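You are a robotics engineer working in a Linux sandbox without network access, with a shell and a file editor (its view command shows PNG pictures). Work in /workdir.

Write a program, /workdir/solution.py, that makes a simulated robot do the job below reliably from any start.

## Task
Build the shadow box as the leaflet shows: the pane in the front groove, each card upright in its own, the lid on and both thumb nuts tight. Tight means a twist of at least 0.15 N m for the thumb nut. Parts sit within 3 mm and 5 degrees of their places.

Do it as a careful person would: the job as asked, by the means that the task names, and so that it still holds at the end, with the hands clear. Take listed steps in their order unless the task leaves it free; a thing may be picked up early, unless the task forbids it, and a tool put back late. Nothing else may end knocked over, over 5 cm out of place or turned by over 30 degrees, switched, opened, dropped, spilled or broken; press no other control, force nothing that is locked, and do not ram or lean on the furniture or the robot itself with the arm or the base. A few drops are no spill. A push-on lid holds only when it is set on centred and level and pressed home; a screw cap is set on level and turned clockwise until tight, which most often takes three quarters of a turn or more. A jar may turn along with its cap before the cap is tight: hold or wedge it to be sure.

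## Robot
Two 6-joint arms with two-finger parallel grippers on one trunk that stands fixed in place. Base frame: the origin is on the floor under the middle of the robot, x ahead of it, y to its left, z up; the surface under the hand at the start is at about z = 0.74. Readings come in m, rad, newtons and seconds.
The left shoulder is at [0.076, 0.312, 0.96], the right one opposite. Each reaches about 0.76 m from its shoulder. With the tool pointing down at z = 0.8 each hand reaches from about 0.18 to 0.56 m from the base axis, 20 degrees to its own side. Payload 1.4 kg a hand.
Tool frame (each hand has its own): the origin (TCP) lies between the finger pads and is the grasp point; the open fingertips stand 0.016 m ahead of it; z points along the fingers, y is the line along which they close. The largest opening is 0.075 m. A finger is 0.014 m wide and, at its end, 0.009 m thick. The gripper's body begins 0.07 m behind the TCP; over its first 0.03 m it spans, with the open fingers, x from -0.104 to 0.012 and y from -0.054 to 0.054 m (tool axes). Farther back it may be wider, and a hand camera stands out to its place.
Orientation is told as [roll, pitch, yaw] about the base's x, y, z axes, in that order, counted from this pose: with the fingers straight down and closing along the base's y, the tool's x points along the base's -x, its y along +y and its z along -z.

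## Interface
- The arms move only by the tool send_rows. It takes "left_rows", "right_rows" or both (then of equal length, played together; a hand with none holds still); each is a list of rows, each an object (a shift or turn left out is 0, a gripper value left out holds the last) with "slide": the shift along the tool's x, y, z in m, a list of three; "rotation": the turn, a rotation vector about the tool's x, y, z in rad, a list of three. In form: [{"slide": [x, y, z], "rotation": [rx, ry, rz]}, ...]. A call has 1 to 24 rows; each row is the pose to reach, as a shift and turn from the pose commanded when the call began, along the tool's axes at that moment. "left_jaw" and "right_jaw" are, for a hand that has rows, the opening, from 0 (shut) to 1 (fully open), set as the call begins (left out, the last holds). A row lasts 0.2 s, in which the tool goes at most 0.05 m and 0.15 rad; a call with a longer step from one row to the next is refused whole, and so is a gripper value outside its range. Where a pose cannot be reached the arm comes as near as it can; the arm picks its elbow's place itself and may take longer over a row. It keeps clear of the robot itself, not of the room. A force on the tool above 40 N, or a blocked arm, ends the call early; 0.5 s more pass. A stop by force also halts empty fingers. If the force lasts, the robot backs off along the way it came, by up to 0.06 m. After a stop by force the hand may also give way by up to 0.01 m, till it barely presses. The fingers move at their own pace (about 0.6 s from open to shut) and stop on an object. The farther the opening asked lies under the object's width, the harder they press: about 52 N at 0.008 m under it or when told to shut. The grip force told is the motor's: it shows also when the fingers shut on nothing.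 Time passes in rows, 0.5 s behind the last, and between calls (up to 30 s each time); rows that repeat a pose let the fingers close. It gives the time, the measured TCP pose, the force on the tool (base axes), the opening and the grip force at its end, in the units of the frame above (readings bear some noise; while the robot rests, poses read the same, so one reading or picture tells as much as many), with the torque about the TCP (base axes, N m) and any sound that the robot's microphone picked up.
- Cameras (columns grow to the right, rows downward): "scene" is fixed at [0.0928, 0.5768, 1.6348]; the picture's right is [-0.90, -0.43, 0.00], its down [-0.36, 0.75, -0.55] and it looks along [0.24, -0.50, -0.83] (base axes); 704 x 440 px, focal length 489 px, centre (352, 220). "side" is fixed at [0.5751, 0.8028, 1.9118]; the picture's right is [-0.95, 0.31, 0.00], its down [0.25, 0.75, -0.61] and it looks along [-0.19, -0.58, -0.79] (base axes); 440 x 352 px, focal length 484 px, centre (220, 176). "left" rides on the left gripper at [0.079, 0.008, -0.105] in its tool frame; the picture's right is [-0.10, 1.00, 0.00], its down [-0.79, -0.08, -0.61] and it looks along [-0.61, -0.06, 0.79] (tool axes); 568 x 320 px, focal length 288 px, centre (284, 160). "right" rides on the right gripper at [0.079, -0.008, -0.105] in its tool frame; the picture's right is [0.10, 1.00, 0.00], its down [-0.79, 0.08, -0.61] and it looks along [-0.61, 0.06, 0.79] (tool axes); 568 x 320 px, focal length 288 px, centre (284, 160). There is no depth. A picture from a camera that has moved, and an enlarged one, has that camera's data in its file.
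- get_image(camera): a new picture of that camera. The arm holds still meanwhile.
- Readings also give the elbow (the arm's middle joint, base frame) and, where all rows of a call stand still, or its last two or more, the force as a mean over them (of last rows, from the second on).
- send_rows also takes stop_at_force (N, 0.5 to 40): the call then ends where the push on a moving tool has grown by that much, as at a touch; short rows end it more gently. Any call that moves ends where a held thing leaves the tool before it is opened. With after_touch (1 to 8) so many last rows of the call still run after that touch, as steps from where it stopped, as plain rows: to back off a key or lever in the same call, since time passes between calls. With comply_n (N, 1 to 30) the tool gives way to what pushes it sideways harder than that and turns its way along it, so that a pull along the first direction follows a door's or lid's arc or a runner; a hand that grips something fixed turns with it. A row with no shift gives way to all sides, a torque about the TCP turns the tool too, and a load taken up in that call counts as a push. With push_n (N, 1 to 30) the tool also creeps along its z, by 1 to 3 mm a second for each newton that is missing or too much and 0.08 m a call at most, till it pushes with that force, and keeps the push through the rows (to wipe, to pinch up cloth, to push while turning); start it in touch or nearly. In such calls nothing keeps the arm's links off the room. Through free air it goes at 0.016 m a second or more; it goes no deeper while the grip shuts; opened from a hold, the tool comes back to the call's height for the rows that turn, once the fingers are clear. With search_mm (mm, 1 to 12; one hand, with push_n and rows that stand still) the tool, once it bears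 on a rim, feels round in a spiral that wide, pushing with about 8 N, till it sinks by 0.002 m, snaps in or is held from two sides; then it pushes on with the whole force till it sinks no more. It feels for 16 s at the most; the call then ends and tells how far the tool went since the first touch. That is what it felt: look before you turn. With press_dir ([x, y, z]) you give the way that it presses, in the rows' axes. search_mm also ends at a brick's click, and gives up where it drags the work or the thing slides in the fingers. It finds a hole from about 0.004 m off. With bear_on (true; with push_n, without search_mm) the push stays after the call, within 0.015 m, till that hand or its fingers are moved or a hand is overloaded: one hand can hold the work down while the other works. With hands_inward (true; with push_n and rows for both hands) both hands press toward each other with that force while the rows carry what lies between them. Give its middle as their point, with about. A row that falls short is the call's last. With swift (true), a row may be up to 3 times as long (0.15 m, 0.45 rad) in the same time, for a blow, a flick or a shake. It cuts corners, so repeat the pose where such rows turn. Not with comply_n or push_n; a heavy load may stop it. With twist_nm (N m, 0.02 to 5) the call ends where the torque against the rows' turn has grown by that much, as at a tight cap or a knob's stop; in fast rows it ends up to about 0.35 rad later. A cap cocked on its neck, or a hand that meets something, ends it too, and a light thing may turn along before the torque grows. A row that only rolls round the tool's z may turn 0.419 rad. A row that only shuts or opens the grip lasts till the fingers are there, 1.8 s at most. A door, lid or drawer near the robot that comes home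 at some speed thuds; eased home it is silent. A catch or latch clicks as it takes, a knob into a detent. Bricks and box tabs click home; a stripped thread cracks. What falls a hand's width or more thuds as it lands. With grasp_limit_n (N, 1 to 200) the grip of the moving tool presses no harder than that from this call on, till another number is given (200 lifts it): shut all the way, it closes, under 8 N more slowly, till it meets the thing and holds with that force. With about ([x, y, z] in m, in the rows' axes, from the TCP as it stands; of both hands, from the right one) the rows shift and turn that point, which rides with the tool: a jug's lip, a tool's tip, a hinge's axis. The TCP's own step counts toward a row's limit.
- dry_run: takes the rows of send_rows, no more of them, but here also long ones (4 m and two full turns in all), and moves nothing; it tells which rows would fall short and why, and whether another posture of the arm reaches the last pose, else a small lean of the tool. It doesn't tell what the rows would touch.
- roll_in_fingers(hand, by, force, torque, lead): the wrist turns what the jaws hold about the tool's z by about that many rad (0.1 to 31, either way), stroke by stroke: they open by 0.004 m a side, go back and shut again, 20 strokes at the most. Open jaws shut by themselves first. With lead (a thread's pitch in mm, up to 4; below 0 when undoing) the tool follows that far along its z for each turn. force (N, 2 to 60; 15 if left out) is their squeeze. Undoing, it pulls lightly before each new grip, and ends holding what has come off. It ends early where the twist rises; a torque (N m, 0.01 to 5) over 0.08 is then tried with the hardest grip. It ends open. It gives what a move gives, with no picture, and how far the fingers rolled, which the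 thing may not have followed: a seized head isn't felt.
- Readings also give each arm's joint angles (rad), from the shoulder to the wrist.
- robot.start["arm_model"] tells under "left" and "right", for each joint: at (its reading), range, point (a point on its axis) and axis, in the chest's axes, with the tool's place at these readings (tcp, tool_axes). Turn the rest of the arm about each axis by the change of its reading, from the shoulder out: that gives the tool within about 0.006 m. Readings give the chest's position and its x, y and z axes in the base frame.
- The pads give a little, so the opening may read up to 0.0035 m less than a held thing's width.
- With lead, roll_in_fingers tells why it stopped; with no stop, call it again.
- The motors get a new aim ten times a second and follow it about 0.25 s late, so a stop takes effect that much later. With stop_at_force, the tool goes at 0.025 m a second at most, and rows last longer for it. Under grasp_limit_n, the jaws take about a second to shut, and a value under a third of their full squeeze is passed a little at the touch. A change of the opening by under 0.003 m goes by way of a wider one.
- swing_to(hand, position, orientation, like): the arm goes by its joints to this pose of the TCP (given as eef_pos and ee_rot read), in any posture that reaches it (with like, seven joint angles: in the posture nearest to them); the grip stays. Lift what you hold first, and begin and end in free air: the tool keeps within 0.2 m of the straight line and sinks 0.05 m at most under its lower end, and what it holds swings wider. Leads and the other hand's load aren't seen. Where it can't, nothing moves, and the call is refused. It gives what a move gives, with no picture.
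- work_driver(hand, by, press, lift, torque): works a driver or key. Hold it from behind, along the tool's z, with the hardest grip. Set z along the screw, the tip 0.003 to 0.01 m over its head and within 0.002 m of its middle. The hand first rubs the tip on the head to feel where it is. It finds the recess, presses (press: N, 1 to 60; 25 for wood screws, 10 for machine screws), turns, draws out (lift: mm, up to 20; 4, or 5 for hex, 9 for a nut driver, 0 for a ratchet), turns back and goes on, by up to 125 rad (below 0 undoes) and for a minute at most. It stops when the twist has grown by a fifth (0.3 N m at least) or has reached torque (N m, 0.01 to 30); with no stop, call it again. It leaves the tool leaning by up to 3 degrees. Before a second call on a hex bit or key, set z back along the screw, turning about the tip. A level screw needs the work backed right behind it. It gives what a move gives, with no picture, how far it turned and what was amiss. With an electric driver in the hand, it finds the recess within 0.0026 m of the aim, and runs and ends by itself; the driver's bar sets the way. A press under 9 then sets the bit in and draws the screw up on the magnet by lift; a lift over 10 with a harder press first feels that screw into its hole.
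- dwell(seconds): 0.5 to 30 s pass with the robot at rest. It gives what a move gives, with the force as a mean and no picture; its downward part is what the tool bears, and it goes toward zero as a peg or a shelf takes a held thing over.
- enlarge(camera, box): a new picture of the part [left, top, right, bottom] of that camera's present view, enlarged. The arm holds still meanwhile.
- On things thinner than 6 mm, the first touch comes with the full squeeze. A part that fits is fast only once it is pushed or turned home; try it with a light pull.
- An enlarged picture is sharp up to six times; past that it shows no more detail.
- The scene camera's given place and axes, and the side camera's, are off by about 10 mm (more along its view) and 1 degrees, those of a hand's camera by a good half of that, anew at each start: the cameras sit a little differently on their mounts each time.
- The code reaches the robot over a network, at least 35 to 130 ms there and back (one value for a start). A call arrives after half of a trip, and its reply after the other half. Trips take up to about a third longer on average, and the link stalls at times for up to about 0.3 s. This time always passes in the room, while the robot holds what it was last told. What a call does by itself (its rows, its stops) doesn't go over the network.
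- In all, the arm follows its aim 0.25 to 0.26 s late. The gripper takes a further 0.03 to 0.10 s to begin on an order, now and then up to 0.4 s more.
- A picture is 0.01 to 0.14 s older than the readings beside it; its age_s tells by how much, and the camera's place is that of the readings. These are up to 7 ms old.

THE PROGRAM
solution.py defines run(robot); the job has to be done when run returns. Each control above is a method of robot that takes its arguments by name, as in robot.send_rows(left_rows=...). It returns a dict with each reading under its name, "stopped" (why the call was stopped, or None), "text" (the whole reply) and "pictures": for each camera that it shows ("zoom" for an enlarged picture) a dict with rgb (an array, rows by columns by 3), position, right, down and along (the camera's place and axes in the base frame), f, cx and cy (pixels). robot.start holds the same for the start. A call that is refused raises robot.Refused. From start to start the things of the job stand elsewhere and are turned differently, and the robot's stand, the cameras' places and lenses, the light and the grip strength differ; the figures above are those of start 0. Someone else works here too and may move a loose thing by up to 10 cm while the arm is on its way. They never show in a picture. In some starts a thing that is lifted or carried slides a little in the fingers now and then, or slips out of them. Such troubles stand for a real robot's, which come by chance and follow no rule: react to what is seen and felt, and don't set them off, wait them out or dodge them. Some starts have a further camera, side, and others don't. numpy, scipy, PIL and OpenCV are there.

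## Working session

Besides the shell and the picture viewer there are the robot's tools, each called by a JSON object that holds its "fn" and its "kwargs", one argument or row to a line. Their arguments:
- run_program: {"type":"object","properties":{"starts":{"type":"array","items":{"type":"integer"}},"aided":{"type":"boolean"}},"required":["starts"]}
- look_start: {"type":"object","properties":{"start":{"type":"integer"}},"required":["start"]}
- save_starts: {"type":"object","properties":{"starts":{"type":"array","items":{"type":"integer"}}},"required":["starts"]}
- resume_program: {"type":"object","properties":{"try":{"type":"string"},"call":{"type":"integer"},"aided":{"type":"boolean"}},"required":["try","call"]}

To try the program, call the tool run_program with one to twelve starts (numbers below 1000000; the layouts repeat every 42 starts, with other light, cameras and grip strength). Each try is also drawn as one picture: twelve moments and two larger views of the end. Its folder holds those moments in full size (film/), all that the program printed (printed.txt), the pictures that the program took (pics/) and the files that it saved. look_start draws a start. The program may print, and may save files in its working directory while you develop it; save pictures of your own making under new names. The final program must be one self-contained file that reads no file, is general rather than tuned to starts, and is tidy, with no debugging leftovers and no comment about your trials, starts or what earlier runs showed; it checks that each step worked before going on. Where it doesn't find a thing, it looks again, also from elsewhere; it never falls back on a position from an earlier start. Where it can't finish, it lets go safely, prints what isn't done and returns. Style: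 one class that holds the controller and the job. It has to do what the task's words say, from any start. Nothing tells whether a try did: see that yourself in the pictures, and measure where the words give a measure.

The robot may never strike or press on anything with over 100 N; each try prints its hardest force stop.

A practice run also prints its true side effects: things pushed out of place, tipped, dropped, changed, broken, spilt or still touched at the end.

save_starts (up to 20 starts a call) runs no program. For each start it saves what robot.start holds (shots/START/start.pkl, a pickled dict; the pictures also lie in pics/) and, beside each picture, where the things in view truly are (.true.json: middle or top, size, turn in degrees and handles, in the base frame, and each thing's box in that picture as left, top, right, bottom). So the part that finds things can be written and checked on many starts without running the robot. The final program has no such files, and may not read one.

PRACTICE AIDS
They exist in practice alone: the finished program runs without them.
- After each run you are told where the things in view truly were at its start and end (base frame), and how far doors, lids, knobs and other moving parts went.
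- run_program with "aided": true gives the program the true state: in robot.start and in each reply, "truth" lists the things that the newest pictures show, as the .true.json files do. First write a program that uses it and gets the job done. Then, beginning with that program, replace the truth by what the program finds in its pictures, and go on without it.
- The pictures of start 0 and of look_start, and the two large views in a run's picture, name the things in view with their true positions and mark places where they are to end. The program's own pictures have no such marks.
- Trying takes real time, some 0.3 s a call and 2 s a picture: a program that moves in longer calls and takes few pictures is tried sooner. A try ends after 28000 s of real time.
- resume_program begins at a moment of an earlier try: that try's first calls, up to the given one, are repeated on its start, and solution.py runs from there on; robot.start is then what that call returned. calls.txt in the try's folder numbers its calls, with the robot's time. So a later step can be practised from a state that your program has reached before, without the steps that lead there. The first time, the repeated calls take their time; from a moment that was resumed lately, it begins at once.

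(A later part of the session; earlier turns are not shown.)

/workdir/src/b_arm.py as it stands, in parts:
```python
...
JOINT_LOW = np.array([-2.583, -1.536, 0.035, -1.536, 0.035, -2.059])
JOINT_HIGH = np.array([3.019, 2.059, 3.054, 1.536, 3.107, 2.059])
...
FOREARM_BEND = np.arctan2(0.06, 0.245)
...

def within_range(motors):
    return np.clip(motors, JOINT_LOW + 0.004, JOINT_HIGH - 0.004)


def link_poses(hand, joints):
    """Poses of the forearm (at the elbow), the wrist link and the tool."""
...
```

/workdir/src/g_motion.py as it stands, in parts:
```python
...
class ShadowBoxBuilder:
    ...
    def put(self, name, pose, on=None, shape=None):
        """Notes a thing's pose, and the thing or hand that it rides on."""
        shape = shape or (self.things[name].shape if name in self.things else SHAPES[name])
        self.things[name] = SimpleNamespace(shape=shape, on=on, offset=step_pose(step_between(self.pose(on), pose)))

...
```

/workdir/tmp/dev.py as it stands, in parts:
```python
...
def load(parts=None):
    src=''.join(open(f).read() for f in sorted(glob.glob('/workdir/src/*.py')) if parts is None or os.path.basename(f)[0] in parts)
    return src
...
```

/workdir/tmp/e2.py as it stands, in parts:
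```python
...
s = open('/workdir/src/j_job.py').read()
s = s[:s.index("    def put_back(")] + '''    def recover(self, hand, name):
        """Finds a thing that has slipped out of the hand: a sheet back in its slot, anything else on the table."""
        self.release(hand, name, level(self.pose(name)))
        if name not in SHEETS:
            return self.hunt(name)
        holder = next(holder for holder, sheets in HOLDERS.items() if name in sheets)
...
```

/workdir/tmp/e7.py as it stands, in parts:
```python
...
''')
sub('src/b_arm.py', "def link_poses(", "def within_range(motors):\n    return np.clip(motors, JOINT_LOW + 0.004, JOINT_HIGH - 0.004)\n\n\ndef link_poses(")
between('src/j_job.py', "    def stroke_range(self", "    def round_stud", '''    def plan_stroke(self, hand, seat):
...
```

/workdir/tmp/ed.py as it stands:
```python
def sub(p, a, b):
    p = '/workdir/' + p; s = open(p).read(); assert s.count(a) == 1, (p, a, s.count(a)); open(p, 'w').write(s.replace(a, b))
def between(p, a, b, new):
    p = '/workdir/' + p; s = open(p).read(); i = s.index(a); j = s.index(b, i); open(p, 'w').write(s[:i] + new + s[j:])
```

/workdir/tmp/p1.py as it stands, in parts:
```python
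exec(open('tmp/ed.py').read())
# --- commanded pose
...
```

```bash
cd /workdir; python - <<'E'
exec(open('tmp/ed.py').read())
sub('src/b_arm.py','''def within_range(motors):
    return np.clip(motors, JOINT_LOW + 0.004, JOINT_HIGH - 0.004)
''','''def within_range(motors):
    """Motor angles inside their ranges. An elbow that is nearly straight is bent such that the tool stays put."""
    too_straight = np.maximum(FOREARM_BEND + 0.12 - np.asarray(motors)[..., 2:3], 0)
    return np.clip(motors + too_straight * [0, -0.49, 1, -0.51, 0, 0], JOINT_LOW + 0.004, JOINT_HIGH - 0.004)
''')
E
grep -n "within_range" src/*.py; python - <<'E'
import pickle,numpy as np,glob
# smallest elbow readings and worst slides in recent runs
import re
for d in sorted(glob.glob('/workdir/runs/040_start*')):
    st,calls=pickle.load(open(d+'/dump.pkl','rb'))[:2]
    e=[min(c[3]['left_joint angles'][3],c[3]['right_joint angles'][3]) for c in calls if 'left_joint angles' in c[3]]
    sag=max(abs(s['sag'][h]).max() for s in st.values() for h in ('left','right'))
    print(d[-8:],round(min(e),2),sum(np.array(e)<0.5),round(sag,3))
E
```

```text
src/b_arm.py:17:def within_range(motors):
src/g_motion.py:116:        motors = within_range(path)
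src/g_motion.py:152:        path = within_range(path + np.linspace(1, 0, len(path))[:, None] ** 2 * (self.aim[hand] - path[0]))
start294 0.67 0 0.022
start296 0.45 2 0.022
start297 0.48 2 0.021
start301 0.68 0 0.025
start304 0.5 2 0.014
start305 0.5 6 0.017
start306 0.51 0 0.075
start308 0.61 0 0.015
start316 0.46 1 0.025
start319 0.62 0 0.026
start320 0.54 0 0.034
start322 0.32 19 0.037
```

```bash
cd /workdir && cat mk.sh && wc -l src/*.py && cat src/a_head.py src/b_arm.py src/c_shapes.py src/d_parts.py src/d_zgrips.py
```

```text
#!/bin/bash
# mk.sh [main-file]: development build
cat src/*.py tmp/debug.py ${1:-tmp/main.py} > solution.py && python -c "import solution"
  100 src/a_head.py
   52 src/b_arm.py
  101 src/c_shapes.py
  120 src/d_parts.py
   44 src/d_zgrips.py
  225 src/e_vision.py
   77 src/f_space.py
  234 src/g_motion.py
  278 src/h_sight.py
  137 src/i_plan.py
  430 src/j_job.py
 1798 total
"""Builds the shadow box: eight sheets from back to front, the lid, two thumb nuts.

Things are found by fitting the edges of their known shapes to the pictures: roughly in
the fixed camera, then closely in the hand cameras, relative to the fingers.
"""
import itertools
from contextlib import suppress
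from types import SimpleNamespace

import cv2
import numpy as np
from scipy.optimize import least_squares, linear_sum_assignment
from scipy.sparse.csgraph import dijkstra
from scipy.spatial import ConvexHull
from scipy.spatial.transform import Rotation

MM = 0.001
DEG = np.pi / 180
TABLE = 0.74


# ---------------------------------------------------------------- poses (4 x 4 matrices)

def shift(x=0.0, y=0.0, z=0.0):
    offset = np.stack(np.broadcast_arrays(x, y, z), -1)
    pose = np.tile(np.eye(4), offset.shape[:-1] + (1, 1))
    pose[..., :3, 3] = offset
    return pose


def turn(x=0.0, y=0.0, z=0.0):
    vector = np.stack(np.broadcast_arrays(x, y, z), -1)
    pose = np.tile(np.eye(4), vector.shape[:-1] + (1, 1))
    pose[..., :3, :3] = Rotation.from_rotvec(vector.reshape(-1, 3)).as_matrix().reshape(vector.shape + (3,))
    return pose


def inverse(pose):
    back = pose.copy()
    back[..., :3, :3] = np.swapaxes(pose[..., :3, :3], -1, -2)
    back[..., :3, 3:] = -back[..., :3, :3] @ pose[..., :3, 3:]
    return back


def apply(pose, points):
    moved = np.asarray(points) @ np.swapaxes(pose[..., :3, :3], -1, -2)
    return moved + (pose[..., None, :3, 3] if pose.ndim > 2 else pose[:3, 3])


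def step_pose(step):
    return shift(*step[:3]) @ turn(*step[3:])


def step_between(a, b):
    """Shift and rotation vector that lead from pose a to pose b, in a's axes."""
    rel = inverse(a) @ b
    return np.r_[rel[:3, 3], Rotation.from_matrix(rel[:3, :3]).as_rotvec()]


def along(a, b, shares):
    """Poses on the straight way from a to b."""
    step = np.multiply.outer(step_between(a, b), shares)
    return a @ shift(*step[:3]) @ turn(*step[3:])


def gap(a, b):
    step = step_between(a, b)
    return np.linalg.norm(step[:3]), np.linalg.norm(step[3:])


def close(a, b):
    distance, angle = gap(a, b)
    return distance < 0.022 and angle < 0.2


def standing(x, y, yaw, z=TABLE):
    return shift(x, y, z) @ turn(z=yaw)


def yaw_of(pose):
    return np.arctan2(pose[..., 1, 0], pose[..., 0, 0])


def level(pose):
    return standing(pose[0, 3], pose[1, 3], yaw_of(pose))


def wrap(angle, period=2 * np.pi):
    return (angle + period / 2) % period - period / 2


def grid(*axes):
    return np.stack(np.meshgrid(*axes, indexing='ij'), -1).reshape(-1, len(axes))


SAME = np.eye(4)
DOWN = turn(y=np.pi)
FACINGS = turn(z=np.array([0, np.pi]))


# ---------------------------------------------------------------- the arms

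SIDE = {'left': -1, 'right': 1}
OTHER = {'left': 'right', 'right': 'left'}
JOINT_LOW = np.array([-2.583, -1.536, 0.035, -1.536, 0.035, -2.059])
JOINT_HIGH = np.array([3.019, 2.059, 3.054, 1.536, 3.107, 2.059])
UPPER_ARM, FOREARM, WRIST_LINK = 0.264, np.hypot(0.06, 0.245), 0.074
FOREARM_BEND = np.arctan2(0.06, 0.245)
WRIST_TO_TCP = shift(0.044, 0, 0.1663)
CAMERA_POINT = np.array([0.083, 0, -0.127, 1])


def shoulder(hand):
    return shift(0.06, -0.3 * SIDE[hand], 0.96)


def within_range(motors):
    """Motor angles inside their ranges. An elbow that is nearly straight is bent such that the tool stays put."""
    too_straight = np.maximum(FOREARM_BEND + 0.12 - np.asarray(motors)[..., 2:3], 0)
    return np.clip(motors + too_straight * [0, -0.49, 1, -0.51, 0, 0], JOINT_LOW + 0.004, JOINT_HIGH - 0.004)


def link_poses(hand, joints):
    """Poses of the forearm (at the elbow), the wrist link and the tool."""
    q, side = np.moveaxis(np.asarray(joints), -1, 0), SIDE[hand]
    elbow = shoulder(hand) @ turn(z=side * q[0]) @ shift(0.02) @ turn(y=q[1]) @ shift(z=UPPER_ARM) @ turn(y=q[2])
    wrist = elbow @ shift(-0.06, 0, 0.245) @ turn(y=q[3])
    tool = wrist @ shift(z=WRIST_LINK) @ turn(x=side * (q[4] - np.pi / 2)) @ turn(z=side * q[5]) @ WRIST_TO_TCP
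    return elbow, wrist, tool


def joints_for(hand, tool):
    """Joint angles for tool poses, and how far (0.1 m counts 1) the arm is from full stretch or its own shoulder."""
    side, rows = SIDE[hand], np.moveaxis(tool[..., :3, :], -2, 0)
    x, y, z = (row @ inverse(WRIST_TO_TCP)[:, 3] - at for row, at in zip(rows, shoulder(hand)[:3, 3]))
    bearing = np.arctan2(y, x)
    cos, sin = np.cos(bearing)[..., None], np.sin(bearing)[..., None]
    outward, across = cos * rows[0] + sin * rows[1], cos * rows[1] - sin * rows[0]
    pitch = np.arctan2(outward[..., 2], rows[2][..., 2]) % (2 * np.pi)
    swing = np.arcsin(np.clip(-across[..., 2], -1, 1))
    roll = np.arctan2(across[..., 0], across[..., 1])
    out, up = np.hypot(x, y) - 0.02 - WRIST_LINK * np.sin(pitch), z - WRIST_LINK * np.cos(pitch)
    span = np.hypot(out, up)
    bend = np.arccos(np.clip((span ** 2 - UPPER_ARM ** 2 - FOREARM ** 2) / (2 * UPPER_ARM * FOREARM), -1, 1))
    lift = np.arctan2(out, up) - np.arctan2(FOREARM * np.sin(bend), UPPER_ARM + FOREARM * np.cos(bend))
    bend = bend + FOREARM_BEND
    joints = np.stack([side * bearing, lift, bend, pitch - lift - bend, np.pi / 2 + side * swing, side * roll], -1)
    camera = np.linalg.norm((tool @ CAMERA_POINT)[..., :3] - shoulder(hand)[:3, 3] - [0, 0, 0.012], axis=-1) - 0.094
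    wrist = np.hypot(np.hypot(x, y), z / 2) - 0.136
    return joints, 10 * np.min([UPPER_ARM + FOREARM - span, camera, wrist], axis=0)


# ---------------------------------------------------------------- shapes (sizes in mm)

def block(xs, ys, zs):
    return grid(xs, ys, zs).astype(float)


def ring(radius, z, x=0.0, sides=24):
    angle = np.arange(sides) * 2 * np.pi / sides
    return np.c_[x + radius * np.cos(angle), radius * np.sin(angle), np.full(sides, z)]


def mirrored(solids):
    return solids + [np.asarray(solid) * [-1, 1, 1] for solid in solids]


def facets(corners):
    """Planes and edges (two ends, two face normals) of a convex solid."""
    hull = ConvexHull(corners)
    planes, face = np.unique(hull.equations.round(6) + 0.0, axis=0, return_inverse=True)
    face = face.ravel()
    edges = [(*hull.points[np.delete(hull.simplices[i], k)], planes[face[i], :3], planes[face[j], :3])
             for i, others in enumerate(hull.neighbors) for k, j in enumerate(others)
             if face[i] < face[j]]
    return planes, edges


def hole_rim(x, z, radius):
    rim = ring(radius, z, x, 12)
    return [(a, b, np.array([0.0, 0.0, 1.0]), ([x, 0, z] - (a + b) / 2) / radius)
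            for a, b in zip(rim, np.roll(rim, 1, 0))]


def spread_out(points, count):
    """The indices of so many of the points, each as far as can be from those before."""
    chosen, distance = [0], np.full(len(points), np.inf)
    while len(chosen) < min(count, len(points)):
        distance = np.minimum(distance, np.linalg.norm(points - points[chosen[-1]], axis=1))
        chosen.append(distance.argmax())
    return chosen


def sparse(points, count):
    return points[spread_out(points, count)]


def balls_in(low, high):
    """Centres and radii of balls that fill a block."""
    radius = (high - low).min() / 2
    counts = 1 + np.ceil((high - low - 2.01 * radius) / max(1.4 * radius, 20 * MM)).astype(int)
    centres = grid(*[np.linspace(a + radius, b - radius, n) for a, b, n in zip(low, high, counts)])
    return np.c_[centres, np.full(len(centres), radius)]


def make_shape(solids, colour=None, rims=(), outside=(), spacing=4.0, glass=()):
    """Convex solids, points along those edges that stand free, and points in and around them."""
    parts = [facets(solid) for solid in solids]
    shape = SimpleNamespace(colour=colour, opaque=colour is not None, solids=[solid * MM for solid in solids],
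                            planes=[planes * [1, 1, 1, MM] for planes, _ in parts],
                            outside=np.reshape(outside, (-1, 3)) * MM)
    shape.screens = shape.planes * shape.opaque + [facets(solid)[0] * [1, 1, 1, MM] for solid in glass]
    shape.low, shape.high = np.vstack(shape.solids).min(0), np.vstack(shape.solids).max(0)
    shape.bounds = [(s.min(0), s.max(0)) for s in shape.solids] if len(solids) < 6 else [(shape.low, shape.high)]
    shape.balls = np.vstack([balls_in(*bounds) for bounds in shape.bounds])
    cloud = np.random.default_rng(0).uniform(shape.low, shape.high, (3000, 3))
    shape.inside = sparse(cloud[depth_in(shape, cloud) > 0], 48)
    rows = []
    for is_rim, edges in ((0, [e for _, edges in parts for e in edges]), (1, rims)):
        for a, b, first, second in edges:
            length = np.linalg.norm(b - a)
            count = max(1, round(length / spacing))
            rows += [np.r_[(a + (b - a) * (k + 0.5) / count) * MM, (b - a) / length, first, second, is_rim]
                     for k in range(count)]
    rows = np.array(rows)
    points, first, second = rows[:, :3], rows[:, 6:9], rows[:, 9:12]
    inward = -(first + second) / np.linalg.norm(first + second, axis=1)[:, None]
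    touching = sum(depth_in(shape, points + 0.2 * MM * (normal + 0.5 * inward)) > 0 for normal in (first, second))
    rows = rows[(touching == 0) | (rows[:, 12] == 1)]
    shape.points, shape.along, shape.first, shape.second = np.split(rows[:, :12], 4, axis=1)
    shape.sharp = (shape.first * shape.second).sum(1) < 0.75
    return shape


def depth_in(shape, points):
    """How far inside the shape the points lie (below zero: outside)."""
    return np.max([-(points @ planes[:, :3].T + planes[:, 3]).max(-1) for planes in shape.planes], axis=0)


def hidden_by(shape, pose, eye, points):
    """Whether the shape lies between the eye and each point."""
    local = inverse(pose)
    eye, lines = apply(local, eye), (points - eye) @ local[:3, :3].T
    hidden = np.zeros(len(points), bool)
    for planes in shape.screens:
        room = -(planes[:, :3] @ eye + planes[:, 3]) - 0.03 * MM
        rate = lines @ planes[:, :3].T
        with np.errstate(divide='ignore', invalid='ignore'):
            at = room / rate
        enter = np.where(rate < 0, at, 0).max(1)
        leave = np.where(rate >= 0, at, 1).min(1)
        hidden |= enter < np.minimum(leave, 1)
    return hidden


# ---------------------------------------------------------------- the parts and the hand

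# A colour: hue and its leeway (degrees), least and most saturation, least and most brightness.
WOOD = (-54, 14, 0.21, 1.1, 0, 300)
PALE_WOOD = (-58, 17, 0.13, 0.65, 35, 300)
BRASS = (-77, 11, 0.45, 1.3, 12, 300)
BLACK = (0, 200, -1, 0.2, -20, 120)
WHITE = (0, 200, -1, 0.1, 120, 300)
MAT = (136, 16, 0.11, 0.25, 60, 300)

# From the back groove to the front one: colour (none: clear), and the height of the part below its window.
SHEETS = {
    'backing': ((-82, 11, 0.45, 1.4, 25, 300), 100),
    'sky': ((119, 15, 0.27, 1.0, -20, 150), 100),
    'mountain': ((67, 22, 0.22, 1.0, 10, 300), 60),
    'hill': ((179, 15, 0.25, 1.2, 10, 300), 44),
    'village': ((-4, 18, 0.4, 2.5, 0, 300), 22),
    'fir': ((-154, 16, 0.14, 1.2, -20, 200), 18),
    'snow': ((0, 200, -1, 0.09, 100, 300), 16),
    'pane': (None, 100),
}
BOX_TOP, BOX_FLOOR, STUD_X, STUD_TOP = 119.0, 18.0, 80.0, 136.0
LID_THICK, LID_TOP, NUT_HIGH, SHEET_HIGH, HOLDER_BASE = 8.0, 26.0, 14.0, 100.0, 6.0
GROOVES = 42.0 - 12.0 * np.arange(8)
SLOTS = np.array([-72.0, -24.0, 24.0, 72.0])
IN_SLOTS = shift(0, SLOTS * MM, HOLDER_BASE * MM)
HOLDERS = {'village holder': ('village', 'snow', 'mountain', 'backing'), 'pane holder': ('pane', 'fir', 'hill', 'sky')}
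NUTS = ('first nut', 'second nut')
STEPS = (*SHEETS, 'lid', *NUTS)
TURNS = {'lid': 180, **dict.fromkeys(NUTS, 1)}


def box_shape():
    half = [np.vstack([block((71, 89), (-56, 56), (BOX_FLOOR, BOX_TOP - 5)), block((73.5, 89), (-56, 56), (BOX_TOP,))])]
    for near, far in zip(np.r_[GROOVES + 2, -56], np.r_[50.3, GROOVES - 2]):
        half.append(np.vstack([block((64.7, 71), (near, far), (BOX_FLOOR, BOX_TOP - 5)),
                               block((64.7, 73.5), (near + 2.55, far - 2.55), (BOX_TOP,))]))
    return make_shape(mirrored(half) + [block((-89, 89), (-56, 56), (2, BOX_FLOOR)),
                                        block((-73.5, 73.5), (50.3, 56), (BOX_FLOOR, BOX_TOP)),
                                        block((-64.7, 64.7), (-56, -50.2), (BOX_FLOOR, 24.4))], WOOD)


def studs_shape():
    stud = np.vstack([ring(3, BOX_TOP, STUD_X, 12), ring(3, STUD_TOP - 1, STUD_X, 12), ring(2, STUD_TOP, STUD_X, 12)])
    return make_shape(mirrored([stud]), BRASS, spacing=3.0)


def lid_shape():
    bars = mirrored([block((66, 89), (-56, 56), (0, LID_THICK))])
    bars += [block((-66, 66), (48.2 * side, 56 * side), (0, LID_THICK)) for side in (-1, 1)]
    around = np.vstack([grid((-100, 100), (-30, 0, 30), (0,)), grid((-60, -20, 20, 60), (-68, 68), (0,)),
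                        grid((-50, -35, 35, 50), (-30, -10, 10, 30), (3,))])
    return make_shape(bars + [block((-8, 8), (-47.5, 47.5), (5.5, LID_TOP))], WOOD,
                      hole_rim(STUD_X, LID_THICK, 4) + hole_rim(-STUD_X, LID_THICK, 4), around,
                      glass=[block((-66, 66), (-48.2, 48.2), (2, 5))])


def holder_shape():
    rails = [block((-45, 45), (y + 2 * side, y + 8 * side), (HOLDER_BASE, 28)) for y in SLOTS for side in (-1, 1)]
    return make_shape([block((-45, 45), (-90, 90), (0, HOLDER_BASE))] + rails, PALE_WOOD)


def nut_shape():
    solids = [np.vstack([ring(12.7, 5), ring(12.7, NUT_HIGH)]), np.vstack([ring(8, 0, sides=12), ring(8, 5, sides=12)])]
    return make_shape(solids, BRASS, hole_rim(0, NUT_HIGH, 3.2), ring(26, 7, sides=40), spacing=2.0)


def sheet_shape(colour, foot):
    thick = (-1.5, 1.5)
    if foot == SHEET_HIGH:
        return make_shape([block((-70, 70), thick, (0, SHEET_HIGH))], colour, spacing=3.0)
    bars = mirrored([block((60, 70), thick, (0, SHEET_HIGH))])
    return make_shape(bars + [block((-60, 60), thick, z) for z in ((0, foot), (90, SHEET_HIGH))], colour, spacing=3.0)


def leaflet_shape():
    """The foot of the leaflet, which stands out against the mat."""
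    mat = np.vstack([grid(np.linspace(-195, 195, 14), (-8, -16), (0,)), grid((-222, 222), (0, 8, 16), (0,))])
    return make_shape([np.vstack([block((-210, 210), (0, 3), (0,)), block((-210, 210), (25.5, 28.5), (70,))])],
                      WHITE, outside=mat, spacing=10.0)


def finger_shape(side):
    cuts = [block(x, (0, side * thick), (z,)) for z, x, thick in (
        (15, (-5.9, 6.2), 2.6), (-14.1, (-27.1, 8.3), 6.2), (-30, (-36.6, 9), 12), (-50, (-50.6, 9.9), 19.4),
        (-57, (-69, 10.3), 21.5), (-70, (-100, 11), 21.5))]
    return make_shape([np.vstack(pair) for pair in zip(cuts, cuts[1:])], BLACK, spacing=2.0)


SHAPES = {name: sheet_shape(*look) for name, look in SHEETS.items()}
SHAPES.update(box=box_shape(), studs=studs_shape(), lid=lid_shape(), holder=holder_shape(), nut=nut_shape(),
              leaflet=leaflet_shape())
SEATED = {name: sheet_shape(colour, SHEET_HIGH) for name, (colour, _) in SHEETS.items()}
FINGERS = {side: finger_shape(side) for side in (-1, 1)}
# Blocks round the rest of the arm, each with the link that carries it (forearm, wrist, tool).
ARM = [(link, make_shape([block(*sides)], BLACK, spacing=100.0)) for link, sides in (
    (0, ((-90, 20), (-42, 42), (-52, 250))), (1, ((-100, 45), (-42, 42), (-45, 110))),
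    (2, ((-104, 12), (-58, 58), (-100, -67))), (2, ((-82, -6), (-38, 38), (-166, -100))),
    (2, ((0, 105), (-22, 22), (-136, -92))))]
TRUNK = make_shape([block((-200, 147), (-430, 430), (790, 865))], BLACK, spacing=1000.0)
# What a finger touches is a stack of blocks: where each begins along the tool, its width and its thickness.
FINGER_STEPS = ((16, 7, 9.5), (3.5, 31, 11), (-14, 55, 20), (-34, 80, 26), (-48.5, 97, 28))


def fingers(opening):
    return [(shape, shift(y=side * opening / 2)) for side, shape in FINGERS.items()]


def finger_balls(opening, spacing=0.07):
    """Balls of no size on the steps of both fingers."""
    points = np.vstack([grid(*[np.linspace(a * MM, b * MM, 2 + int((b - a) * MM / spacing))
                               for a, b in ((-wide, 7), (0, thick))], (z * MM,), (0,)) for z, wide, thick in FINGER_STEPS])
    return np.vstack([(points + [0, opening / 2, 0, 0]) * [1, side, 1, 1] for side in FINGERS])


def arm_parts(hand, joints, opening):
    links = link_poses(hand, joints)
    return [(shape, links[link]) for link, shape in ARM] + [(shape, links[2] @ at) for shape, at in fingers(opening)]


# ---------------------------------------------------------------- grips and seats

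WIDEST, FINGERTIP = 75 * MM, 16 * MM


def pinches(walls, top, depth, spots, tilts):
    """Tool poses that pinch the top of walls which run along their x, each with how awkward it is."""
    wall, spot, flip, tilt = grid(range(len(walls)), np.array(spots) * MM, (0, np.pi), np.array(tilts) * DEG).T
    tips = walls[wall.astype(int)] @ shift(spot, 0, (top - depth) * MM) @ turn(z=flip) @ DOWN @ turn(y=tilt)
    return tips @ shift(z=-FINGERTIP), 20 * spot ** 2 + 0.09 * (tilt / abs(tilt).max()) ** 2


def clear_of(shape, grips, opening):
    """Those of the grips whose open fingers do not meet the shape."""
    free = depth_in(shape, apply(grips[0], finger_balls(opening * MM, 5 * MM)[:, :3])).max(1) < -3 * MM
    return grips[0][free], grips[1][free]


def make_kind(grips, widths, opening, seats=None, moves=None):
    """How a kind of thing is gripped, what the jaws then read, its seats in the box and its moves there."""
    return SimpleNamespace(grips=grips[0], awkward=grips[1], widths=np.array(widths) * MM, opening=opening * MM,
                           seats=seats, moves=moves)


SHEET_DEPTH, SHEET_DROP, SHEET_HOVER = 14.0, 17.0, 122.0
THREAD_START, PITCH, NUT_JAWS = 6.0, 1 * MM, 40 * MM
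TILTS, NUT_TILTS = (-42, -30, -20, -10, 0, 12), (0, 10, 17, 23, -13)
BOX_BOUNDS = SHAPES['box'].low, SHAPES['box'].high + [0, 0, (STUD_TOP - BOX_TOP) * MM]
BOX_WALLS = np.array([shift(y=53 * MM), *(FACINGS @ shift(77 * MM) @ turn(z=np.pi / 2))])
ROLLS = turn(z=np.arange(0, 360, 20) * DEG)
ON_NUT = shift(z=6.5 * MM + FINGERTIP) @ DOWN
ON_STUDS = shift(np.array([[-STUD_X], [STUD_X]]) * MM, 0, (BOX_TOP + LID_THICK) * MM)
KINDS = {name: make_kind(pinches(SAME[None], SHEET_HIGH, SHEET_DEPTH, (-50, -25, 0, 25, 50), TILTS), (0.9, 4.5), 28,
                         shift(0, groove * MM, BOX_FLOOR * MM) @ FACINGS, shift(z=np.array([SHEET_DROP, SHEET_HOVER]) * MM))
         for name, groove in zip(SHEETS, GROOVES)}
KINDS.update({name: make_kind(pinches(ROLLS[:len(ROLLS) // 2], NUT_HIGH, 10.5, (0,), NUT_TILTS), (21, 28), 44,
                              (ON_STUDS @ ROLLS).reshape(-1, 4, 4), np.array([*turn(z=np.array([-0.6, 0.6])), shift(z=0.03)]))
              for name in NUTS})
KINDS.update({name: make_kind(pinches(IN_SLOTS[:3], SHEET_HIGH, 20, (-30, 0, 30), TILTS), (0.9, 4.5), 28) for name in HOLDERS})
KINDS.update(box=make_kind(clear_of(SHAPES['box'], pinches(BOX_WALLS, BOX_TOP, 25, (-35, 0, 35), TILTS), 50), (3, 27), 50),
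             lid=make_kind(pinches(turn(z=np.pi / 2)[None], LID_TOP, 16, (0,), TILTS), (12, 18), 44,
                           shift(z=BOX_TOP * MM) @ FACINGS, shift(z=np.array([0, 0.035]))))
```

```bash
cd /workdir && ./mk.sh && cat src/e_vision.py src/f_space.py && cat tmp/key.sh
```

```text
# ---------------------------------------------------------------- pictures

def chroma(rgb):
    logs = np.log(np.asarray(rgb, np.float32) + 12)
    return logs[..., 0] - logs[..., 1], logs[..., 2] - logs[..., 1]


def white_balance(picture):
    """Channel gains that make the robot's dark parts grey."""
    rgb = cv2.blur(np.asarray(picture['rgb'], np.float32), (5, 5)).reshape(-1, 3)
    dark = rgb[(rgb.mean(1) > 25) & (rgb.mean(1) < 75) & (np.hypot(*chroma(rgb)) < 0.25)]
    return np.float32(np.median(dark[:, 1:2] / dark, axis=0)) if len(dark) > 100 else np.ones(3, np.float32)


def likeness(colour, rgb):
    """From 0 to 1: how well pixels suit a colour. An overexposed pixel may be further off in hue."""
    hue, leeway, palest, deepest, darkest, brightest = colour
    red, blue = chroma(rgb)
    off = abs(wrap(np.degrees(np.arctan2(blue, red)) - hue, 360))
    depth, level, glare = np.hypot(red, blue), rgb.mean(-1), np.clip(rgb.max(-1) - 220, 0, 25)
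    room = [(leeway + glare - off) / 6, (depth - palest * (1 - glare / 80)) / 0.05, (deepest - depth) / 0.05,
            (level - darkest) / 20, (brightest - level) / 20]
    return np.clip(np.min(room, axis=0) + 0.5, 0, 1)


def tinted(inner, outer):
    """From 0 to 1: how much the inner pixels look like the outer ones under the pale blue veil of a clear sheet."""
    veil = inner - 0.72 * outer
    level, blue = veil.mean(-1), veil[..., 1:].mean(-1) - veil[..., 0]
    return np.clip(np.min([(level - 12) / 12, (95 - level) / 20, (blue - 2.5) / 4, (26 - blue) / 8], axis=0) + 0.5, 0, 1)


def camera_pose(picture):
    pose = shift(*picture['position'])
    pose[:3, :3] = Rotation.from_matrix(np.array([picture['right'], picture['down'], picture['along']]).T).as_matrix()
    return pose


def make_lens(picture, pose):
    return SimpleNamespace(pose=pose, f=picture['f'], centre=np.array([picture['cx'], picture['cy']]) - 0.5,
                           size=np.array(picture['rgb'].shape[1::-1]))


def make_view(picture, pose, gains):
    """A picture with its lens, its camera's pose, and the things that may block its sight."""
    image = cv2.GaussianBlur(np.asarray(picture['rgb'], np.float32) * gains, (0, 0), 0.7)
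    return SimpleNamespace(**vars(make_lens(picture, pose)), image=image, blockers=[], layers={})


def project(view, points):
    local = apply(inverse(view.pose), points)
    return local[..., :2] / np.maximum(local[..., 2:], 0.005) * view.f + view.centre


def rays(view, pixels):
    return np.c_[(pixels - view.centre) / view.f, np.ones(len(pixels))] @ view.pose[:3, :3].T


def in_frame(view, pixels, border=2):
    return ((pixels > border) & (pixels < view.size - 1 - border)).all(-1)


def sample(image, pixels):
    pixels = np.float32(pixels)
    return cv2.remap(image, pixels[..., 0], pixels[..., 1], cv2.INTER_LINEAR, borderMode=cv2.BORDER_REPLICATE)


def covered(view, things):
    """One where the opaque ones of these (shape, pose) lie in the picture, zero elsewhere."""
    mask = np.zeros(view.image.shape[:2], np.float32)
    for shape, pose in things:
        for solid in shape.solids if shape.opaque else ():
            if (apply(inverse(view.pose) @ pose, solid)[:, 2] > 0.005).all():
                cv2.fillConvexPoly(mask, cv2.convexHull(np.int32(project(view, apply(pose, solid)).round())), 1)
    return mask


def colour_score(views, parts, poses, probes=48):
    """From 0 to 1 for each pose: how well the parts' colours fill their outlines and stay within them."""
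    parts = [part for part in parts if part[0].opaque]
    within, around = np.zeros((2, len(poses), 2))
    for view in views:
        sight = 1 - covered(view, view.blockers)
        blur = 3 * MM * view.f / np.linalg.norm(poses[:, :3, 3].mean(0) - view.pose[:3, 3])
        cameras = np.float32((inverse(view.pose) @ poses)[:, :3])
        for shape, offset in parts:
            if shape.colour not in view.layers:
                view.layers[shape.colour] = cv2.GaussianBlur(likeness(shape.colour, view.image), (0, 0), blur)
            layers = np.pad(np.dstack([view.layers[shape.colour] * sight, sight]), ((1, 1), (1, 1), (0, 0)))
            points = apply(offset, np.vstack([shape.inside[:probes], shape.outside[::48 // probes]]))
            for batch in (slice(first, first + 20000) for first in range(0, len(poses), 20000)):
                local = cameras[batch] @ np.float32(np.c_[points, np.ones(len(points))].T)
                pixels = local[:, :2] * (view.f / np.maximum(local[:, 2:], 0.005)) + np.float32(view.centre[:, None] + 1)
                found = sample(layers, pixels.swapaxes(1, 2))
                within[batch] += found[:, :probes].sum(1)
                around[batch] += found[:, probes:].sum(1)
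    return within[:, 0] / (within[:, 1] + 0.4 * probes * len(parts) + 1e-9) * (1 - around[:, 0] / (around[:, 1] + 1))


def likely_poses(views, parts, poses, count):
    """The poses with the best colour scores; no two alike."""
    if len(poses) > 4000:
        poses = poses[np.argsort(-colour_score(views, parts, poses, 8))[:max(4000, len(poses) // 25)]]
    score, best = colour_score(views, parts, poses), []
    while len(best) < count and score.max() > 0:
        best.append(poses[score.argmax()])
        near = np.linalg.norm(poses[:, :3, 3] - best[-1][:3, 3], axis=1) < 20 * MM
        score[near & (poses[:, :3, 0] @ best[-1][:3, 0] > 0.94)] = -1
    return best


def visible_edges(view, shape, pose, blockers, rough=False, limit=600):
    """The shape's edge points that the view shows (rough: on its silhouette), with their outward normals."""
    eye = view.pose[:3, 3]
    sight = apply(inverse(pose), eye) - shape.points
    faces = [(normals * sight).sum(1) > 0 for normals in (shape.first, shape.second)]
    outline = faces[0] != faces[1]
    index = np.flatnonzero(outline | (faces[0] & shape.sharp))
    index = index[in_frame(view, project(view, apply(pose, shape.points[index])))]
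    points = shape.points[index]
    pixels = project(view, apply(pose, points))
    tangent = project(view, apply(pose, points + MM * shape.along[index])) - pixels
    normal = tangent[:, ::-1] * [1, -1] / np.maximum(np.linalg.norm(tangent, axis=1), 1e-9)[:, None]
    outward = project(view, apply(pose, points + MM * (shape.first + shape.second)[index])) - pixels
    normal *= np.where((outward * normal).sum(1) < 0, -1, 1)[:, None]
    column, row = np.clip(pixels + 2.5 * normal, 0, view.size - 1).round().astype(int).T
    border = outline[index] & (covered(view, [(shape, pose)])[row, column] == 0)
    keep = np.flatnonzero(border | (not rough))
    for other, where in blockers:
        keep = keep[~hidden_by(other, where, eye, apply(pose, points[keep]))]
    if len(keep) > limit:
        keep = keep[np.linspace(0, len(keep) - 1, limit).astype(int)]
    return SimpleNamespace(points=points[keep], pixels=pixels[keep], normal=normal[keep], border=border[keep],
                           outline=outline[index][keep], length=np.linalg.norm(tangent[keep], axis=1))


def edge_candidates(view, shape, edges, reach):
    """For each edge point, offsets along its normal and how clear an edge of the shape lies there."""
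    offsets = np.arange(-reach - 2.5, reach + 2.6, 0.5)
    line = edges.pixels[:, None] + offsets[None, :, None] * edges.normal[:, None]
    tangent = (edges.normal[:, ::-1] * [1, -1])[:, None]
    colours = sum(sample(view.image, line + k * tangent) for k in (-2, -1, 0, 1, 2)) / 5
    level = np.sqrt(colours[:, 1:-1].mean(-1) + 20) / 11
    slope = np.linalg.norm(colours[:, 2:] - colours[:, :-2], axis=-1) / level
    before, peak, after = slope[:, 3:-5], slope[:, 4:-4], slope[:, 5:-3]
    offsets = offsets[5:-5] + 0.25 * np.clip((before - after) / np.minimum(before + after - 2 * peak, -1e-6), -1, 1)
    if shape.opaque:
        alike = likeness(shape.colour, colours)
        inner, outer = np.maximum(alike[:, :-10], alike[:, 2:-8]), alike[:, 10:]
        suits = np.where(edges.outline[:, None], inner, np.minimum(inner, outer))
        suits = np.where(edges.border[:, None], inner * (1 - 0.75 * np.minimum(outer, alike[:, 8:-2])), suits)
    else:
        suits = np.where(edges.outline[:, None], tinted(colours[:, :-10], colours[:, 10:]), 0.5)
    clear = np.clip((peak - 1.5) / 5, 0, 1) * (peak > before) * (peak >= after) * suits
    return offsets, clear * (1 + 0.25 * np.log1p(peak / 10))


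def fit(views, parts, pose, sigma, reaches=(6, 4, 3, 2), prior=None):
    """Moves the pose of a rigid group of (shape, offset) till its edges lie on those in the views.

    sigma: how far it may stray from the prior, along and about its own axes. reaches: how far
    edges are sought in each round, in pixels. Gives the pose, the share of the visible edge
    points that are matched, their number, and how firmly the pose is held (as a matrix root).
    """
    prior = pose if prior is None else prior
    stiffness = np.diag(1 / np.square(sigma))
    for reach in reaches:
        sets, placed = [], [(shape, pose @ offset) for shape, offset in parts]
        for view, (shape, offset) in itertools.product(views, parts):
            edges = visible_edges(view, shape, pose @ offset, view.blockers + placed, reach > 3)
            if len(edges.points) > 3:
                edges.points = apply(offset, edges.points)
                sets.append((view, edges, *edge_candidates(view, shape, edges, reach)))
        if not sets:
            return SimpleNamespace(pose=pose, share=0.0, count=0, firm=np.sqrt(stiffness))
        for width in (0.7 * reach, 0.45 * reach, 0.3 * reach):
            normal_matrix, pull, matched = stiffness.copy(), stiffness @ step_between(pose, prior), []
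            for view, edges, offsets, clear in sets:
                local = apply(inverse(view.pose) @ pose, edges.points)
                moved = ((project(view, apply(pose, edges.points)) - edges.pixels) * edges.normal).sum(1)
                miss = offsets - moved[:, None]
                merit = clear / (1 + np.square(miss / width)) ** 2
                best = merit.argmax(1)[:, None]
                weight, error = (np.take_along_axis(a, best, 1)[:, 0] for a in (merit, miss))
                slope = np.c_[edges.normal, -(edges.normal * local[:, :2]).sum(1) / local[:, 2]] * view.f / local[:, 2:]
                slope = slope @ view.pose[:3, :3].T @ pose[:3, :3]
                rows = np.c_[slope, np.cross(edges.points, slope)]
                weight = weight / (2.0 * width) ** 2
                normal_matrix += rows.T @ (rows * weight[:, None])
                pull += rows.T @ (error * weight)
                matched.append((np.minimum(clear, 1) * np.exp(-0.5 * np.square(miss / 0.8))).max(1))
            pose = pose @ step_pose(np.linalg.solve(normal_matrix, pull))
    matched = np.concatenate(matched)
    spread = np.linalg.inv(normal_matrix) + np.diag(np.square([0.15 * MM] * 3 + [0.08 * DEG] * 3))
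    return SimpleNamespace(pose=pose, share=matched.mean(), count=matched.sum(),
                           firm=np.linalg.inv(np.linalg.cholesky(spread)))


def reconcile(near, far):
    """The poses of two things on which two views agree best, given both fits in each; the far camera may be anywhere."""
    fits = [*near, *far]

    def poses(x):
        first, second, third = (found.pose @ step_pose(step) for found, step in zip(fits, x.reshape(3, 6)))
        return first, second, third, third @ inverse(first) @ second

    def misses(x):
        return np.concatenate([found.firm @ step_between(found.pose, pose) for found, pose in zip(fits, poses(x))])

    return poses(least_squares(misses, np.zeros(18), x_scale=MM).x)[:2]


def best_of(fits):
    return max(fits, key=lambda found: found.count * found.share)


def clearly_better(found, other):
    """The first of two fits, unless the other one matches clearly more edges."""
    return other if other.count > 1.12 * found.count + 10 else found


def trusted(found, opaque=True):
    return found.share > (0.33 if opaque else 0.2) and found.count > 18


# ---------------------------------------------------------------- free space

def slab(xs, ys, zs):
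    return SAME, *np.array([xs, ys, zs]).T


def blocks_of(things):
    return [(pose, low, high) for shape, pose in things for low, high in shape.bounds]


def padded(blocks):
    return [(pose, low - 0.015, high + 0.015) for pose, low, high in blocks]


def moved_balls(pose, balls):
    centres = apply(pose, balls[:, :3])
    return np.concatenate([centres, np.broadcast_to(balls[:, 3:], centres.shape[:-1] + (1,))], -1)


def clearance(balls, blocks):
    """For each set of balls, the least distance to the blocks (below zero: inside one); 0.1 m at most."""
    least, balls = np.full(balls.shape[:-2], 0.1), np.float32(balls)
    for pose, low, high in blocks:
        local = (balls[..., :3] - np.float32(apply(pose, (low + high) / 2))) @ np.float32(pose[:3, :3])
        x, y, z = np.moveaxis(abs(local) - np.float32(high - low) / 2, -1, 0)
        outside = np.sqrt(np.maximum(x, 0) ** 2 + np.maximum(y, 0) ** 2 + np.maximum(z, 0) ** 2)
        inside = np.minimum(np.maximum(np.maximum(x, y), z), 0)
        least = np.minimum(least, (outside + inside - balls[..., 3]).min(-1, initial=0.1))
    return least


def in_sight(eyes, marks, blocks):
    """For each eye, the share of the marks that the blocks do not hide from it."""
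    lines = marks[:, None] + (eyes[:, None, None] - marks[:, None]) * np.linspace(0.03, 0.8, 20)[:, None]
    return (clearance(np.concatenate([lines, 0 * lines[..., :1]], -1), blocks) > 0).mean(1)


def arm_balls(hand, joints, opening, load=()):
    links = link_poses(hand, joints)
    sets = [(links[link], shape.balls) for link, shape in ARM] + [(links[2], finger_balls(opening))]
    sets += [(links[2] @ offset, shape.balls) for shape, offset in load]
    return np.concatenate([moved_balls(*pair) for pair in sets], -2)


JOINT_LEVERS = np.array([0.45, 0.5, 0.4, 0.27, 0.2, 0.14])
PARKS = grid((-0.5, -0.25, 0, 0.25), (-0.45, -0.25), (0.9, 1.3, 1.6, 1.9), (1.0, 1.4), (np.pi / 2,), (0,))
DETOURS = grid((0,), (0, -0.12, -0.26, -0.5), (-0.2, 0, 0.25), (-0.25, 0, 0.2), (0,), (0,))


def joint_line(start, goal, step):
    return np.linspace(start, goal, 2 + int(joint_way(start, goal) / step))


def joint_way(a, b):
    return np.linalg.norm((a - b) * JOINT_LEVERS, axis=-1)


def find_route(start, goal, space, wanted):
    """Corners of a short way through joint space that keeps its distance; space gives that distance."""
    vias = np.vstack([end + DETOURS for end in (start, goal, (start + goal) / 2)])
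    vias = vias[((vias > JOINT_LOW + 0.05) & (vias < JOINT_HIGH - 0.05)).all(1)]
    nodes = np.vstack([start, goal, vias[space(vias) > 0.4 * wanted]])
    cost = joint_way(nodes[:, None], nodes) + 0.03
    tried = set()
    while True:
        before, corners = dijkstra(cost, indices=0, return_predecessors=True)[1], [1]
        while corners[0]:
            corners.insert(0, before[corners[0]])
        fresh = [leg for leg in zip(corners, corners[1:]) if leg not in tried]
        if not fresh:
            return nodes[corners]
        for leg in fresh:
            room = space(joint_line(*nodes[list(leg)], 0.012))
            cost[leg] += 0.03 * np.sum(np.maximum(1 - room / wanted, 0) ** 2 + 30 * (room < 0))
            tried.add(leg)
#!/bin/bash
# key.sh run start : key lines
grep -v "  find \|    slide \|    travel \|ALIGN True\|grasped True\|SEEK .* True" /workdir/runs/$1_start$2/log.txt | cut -c1-${3:-170}
```

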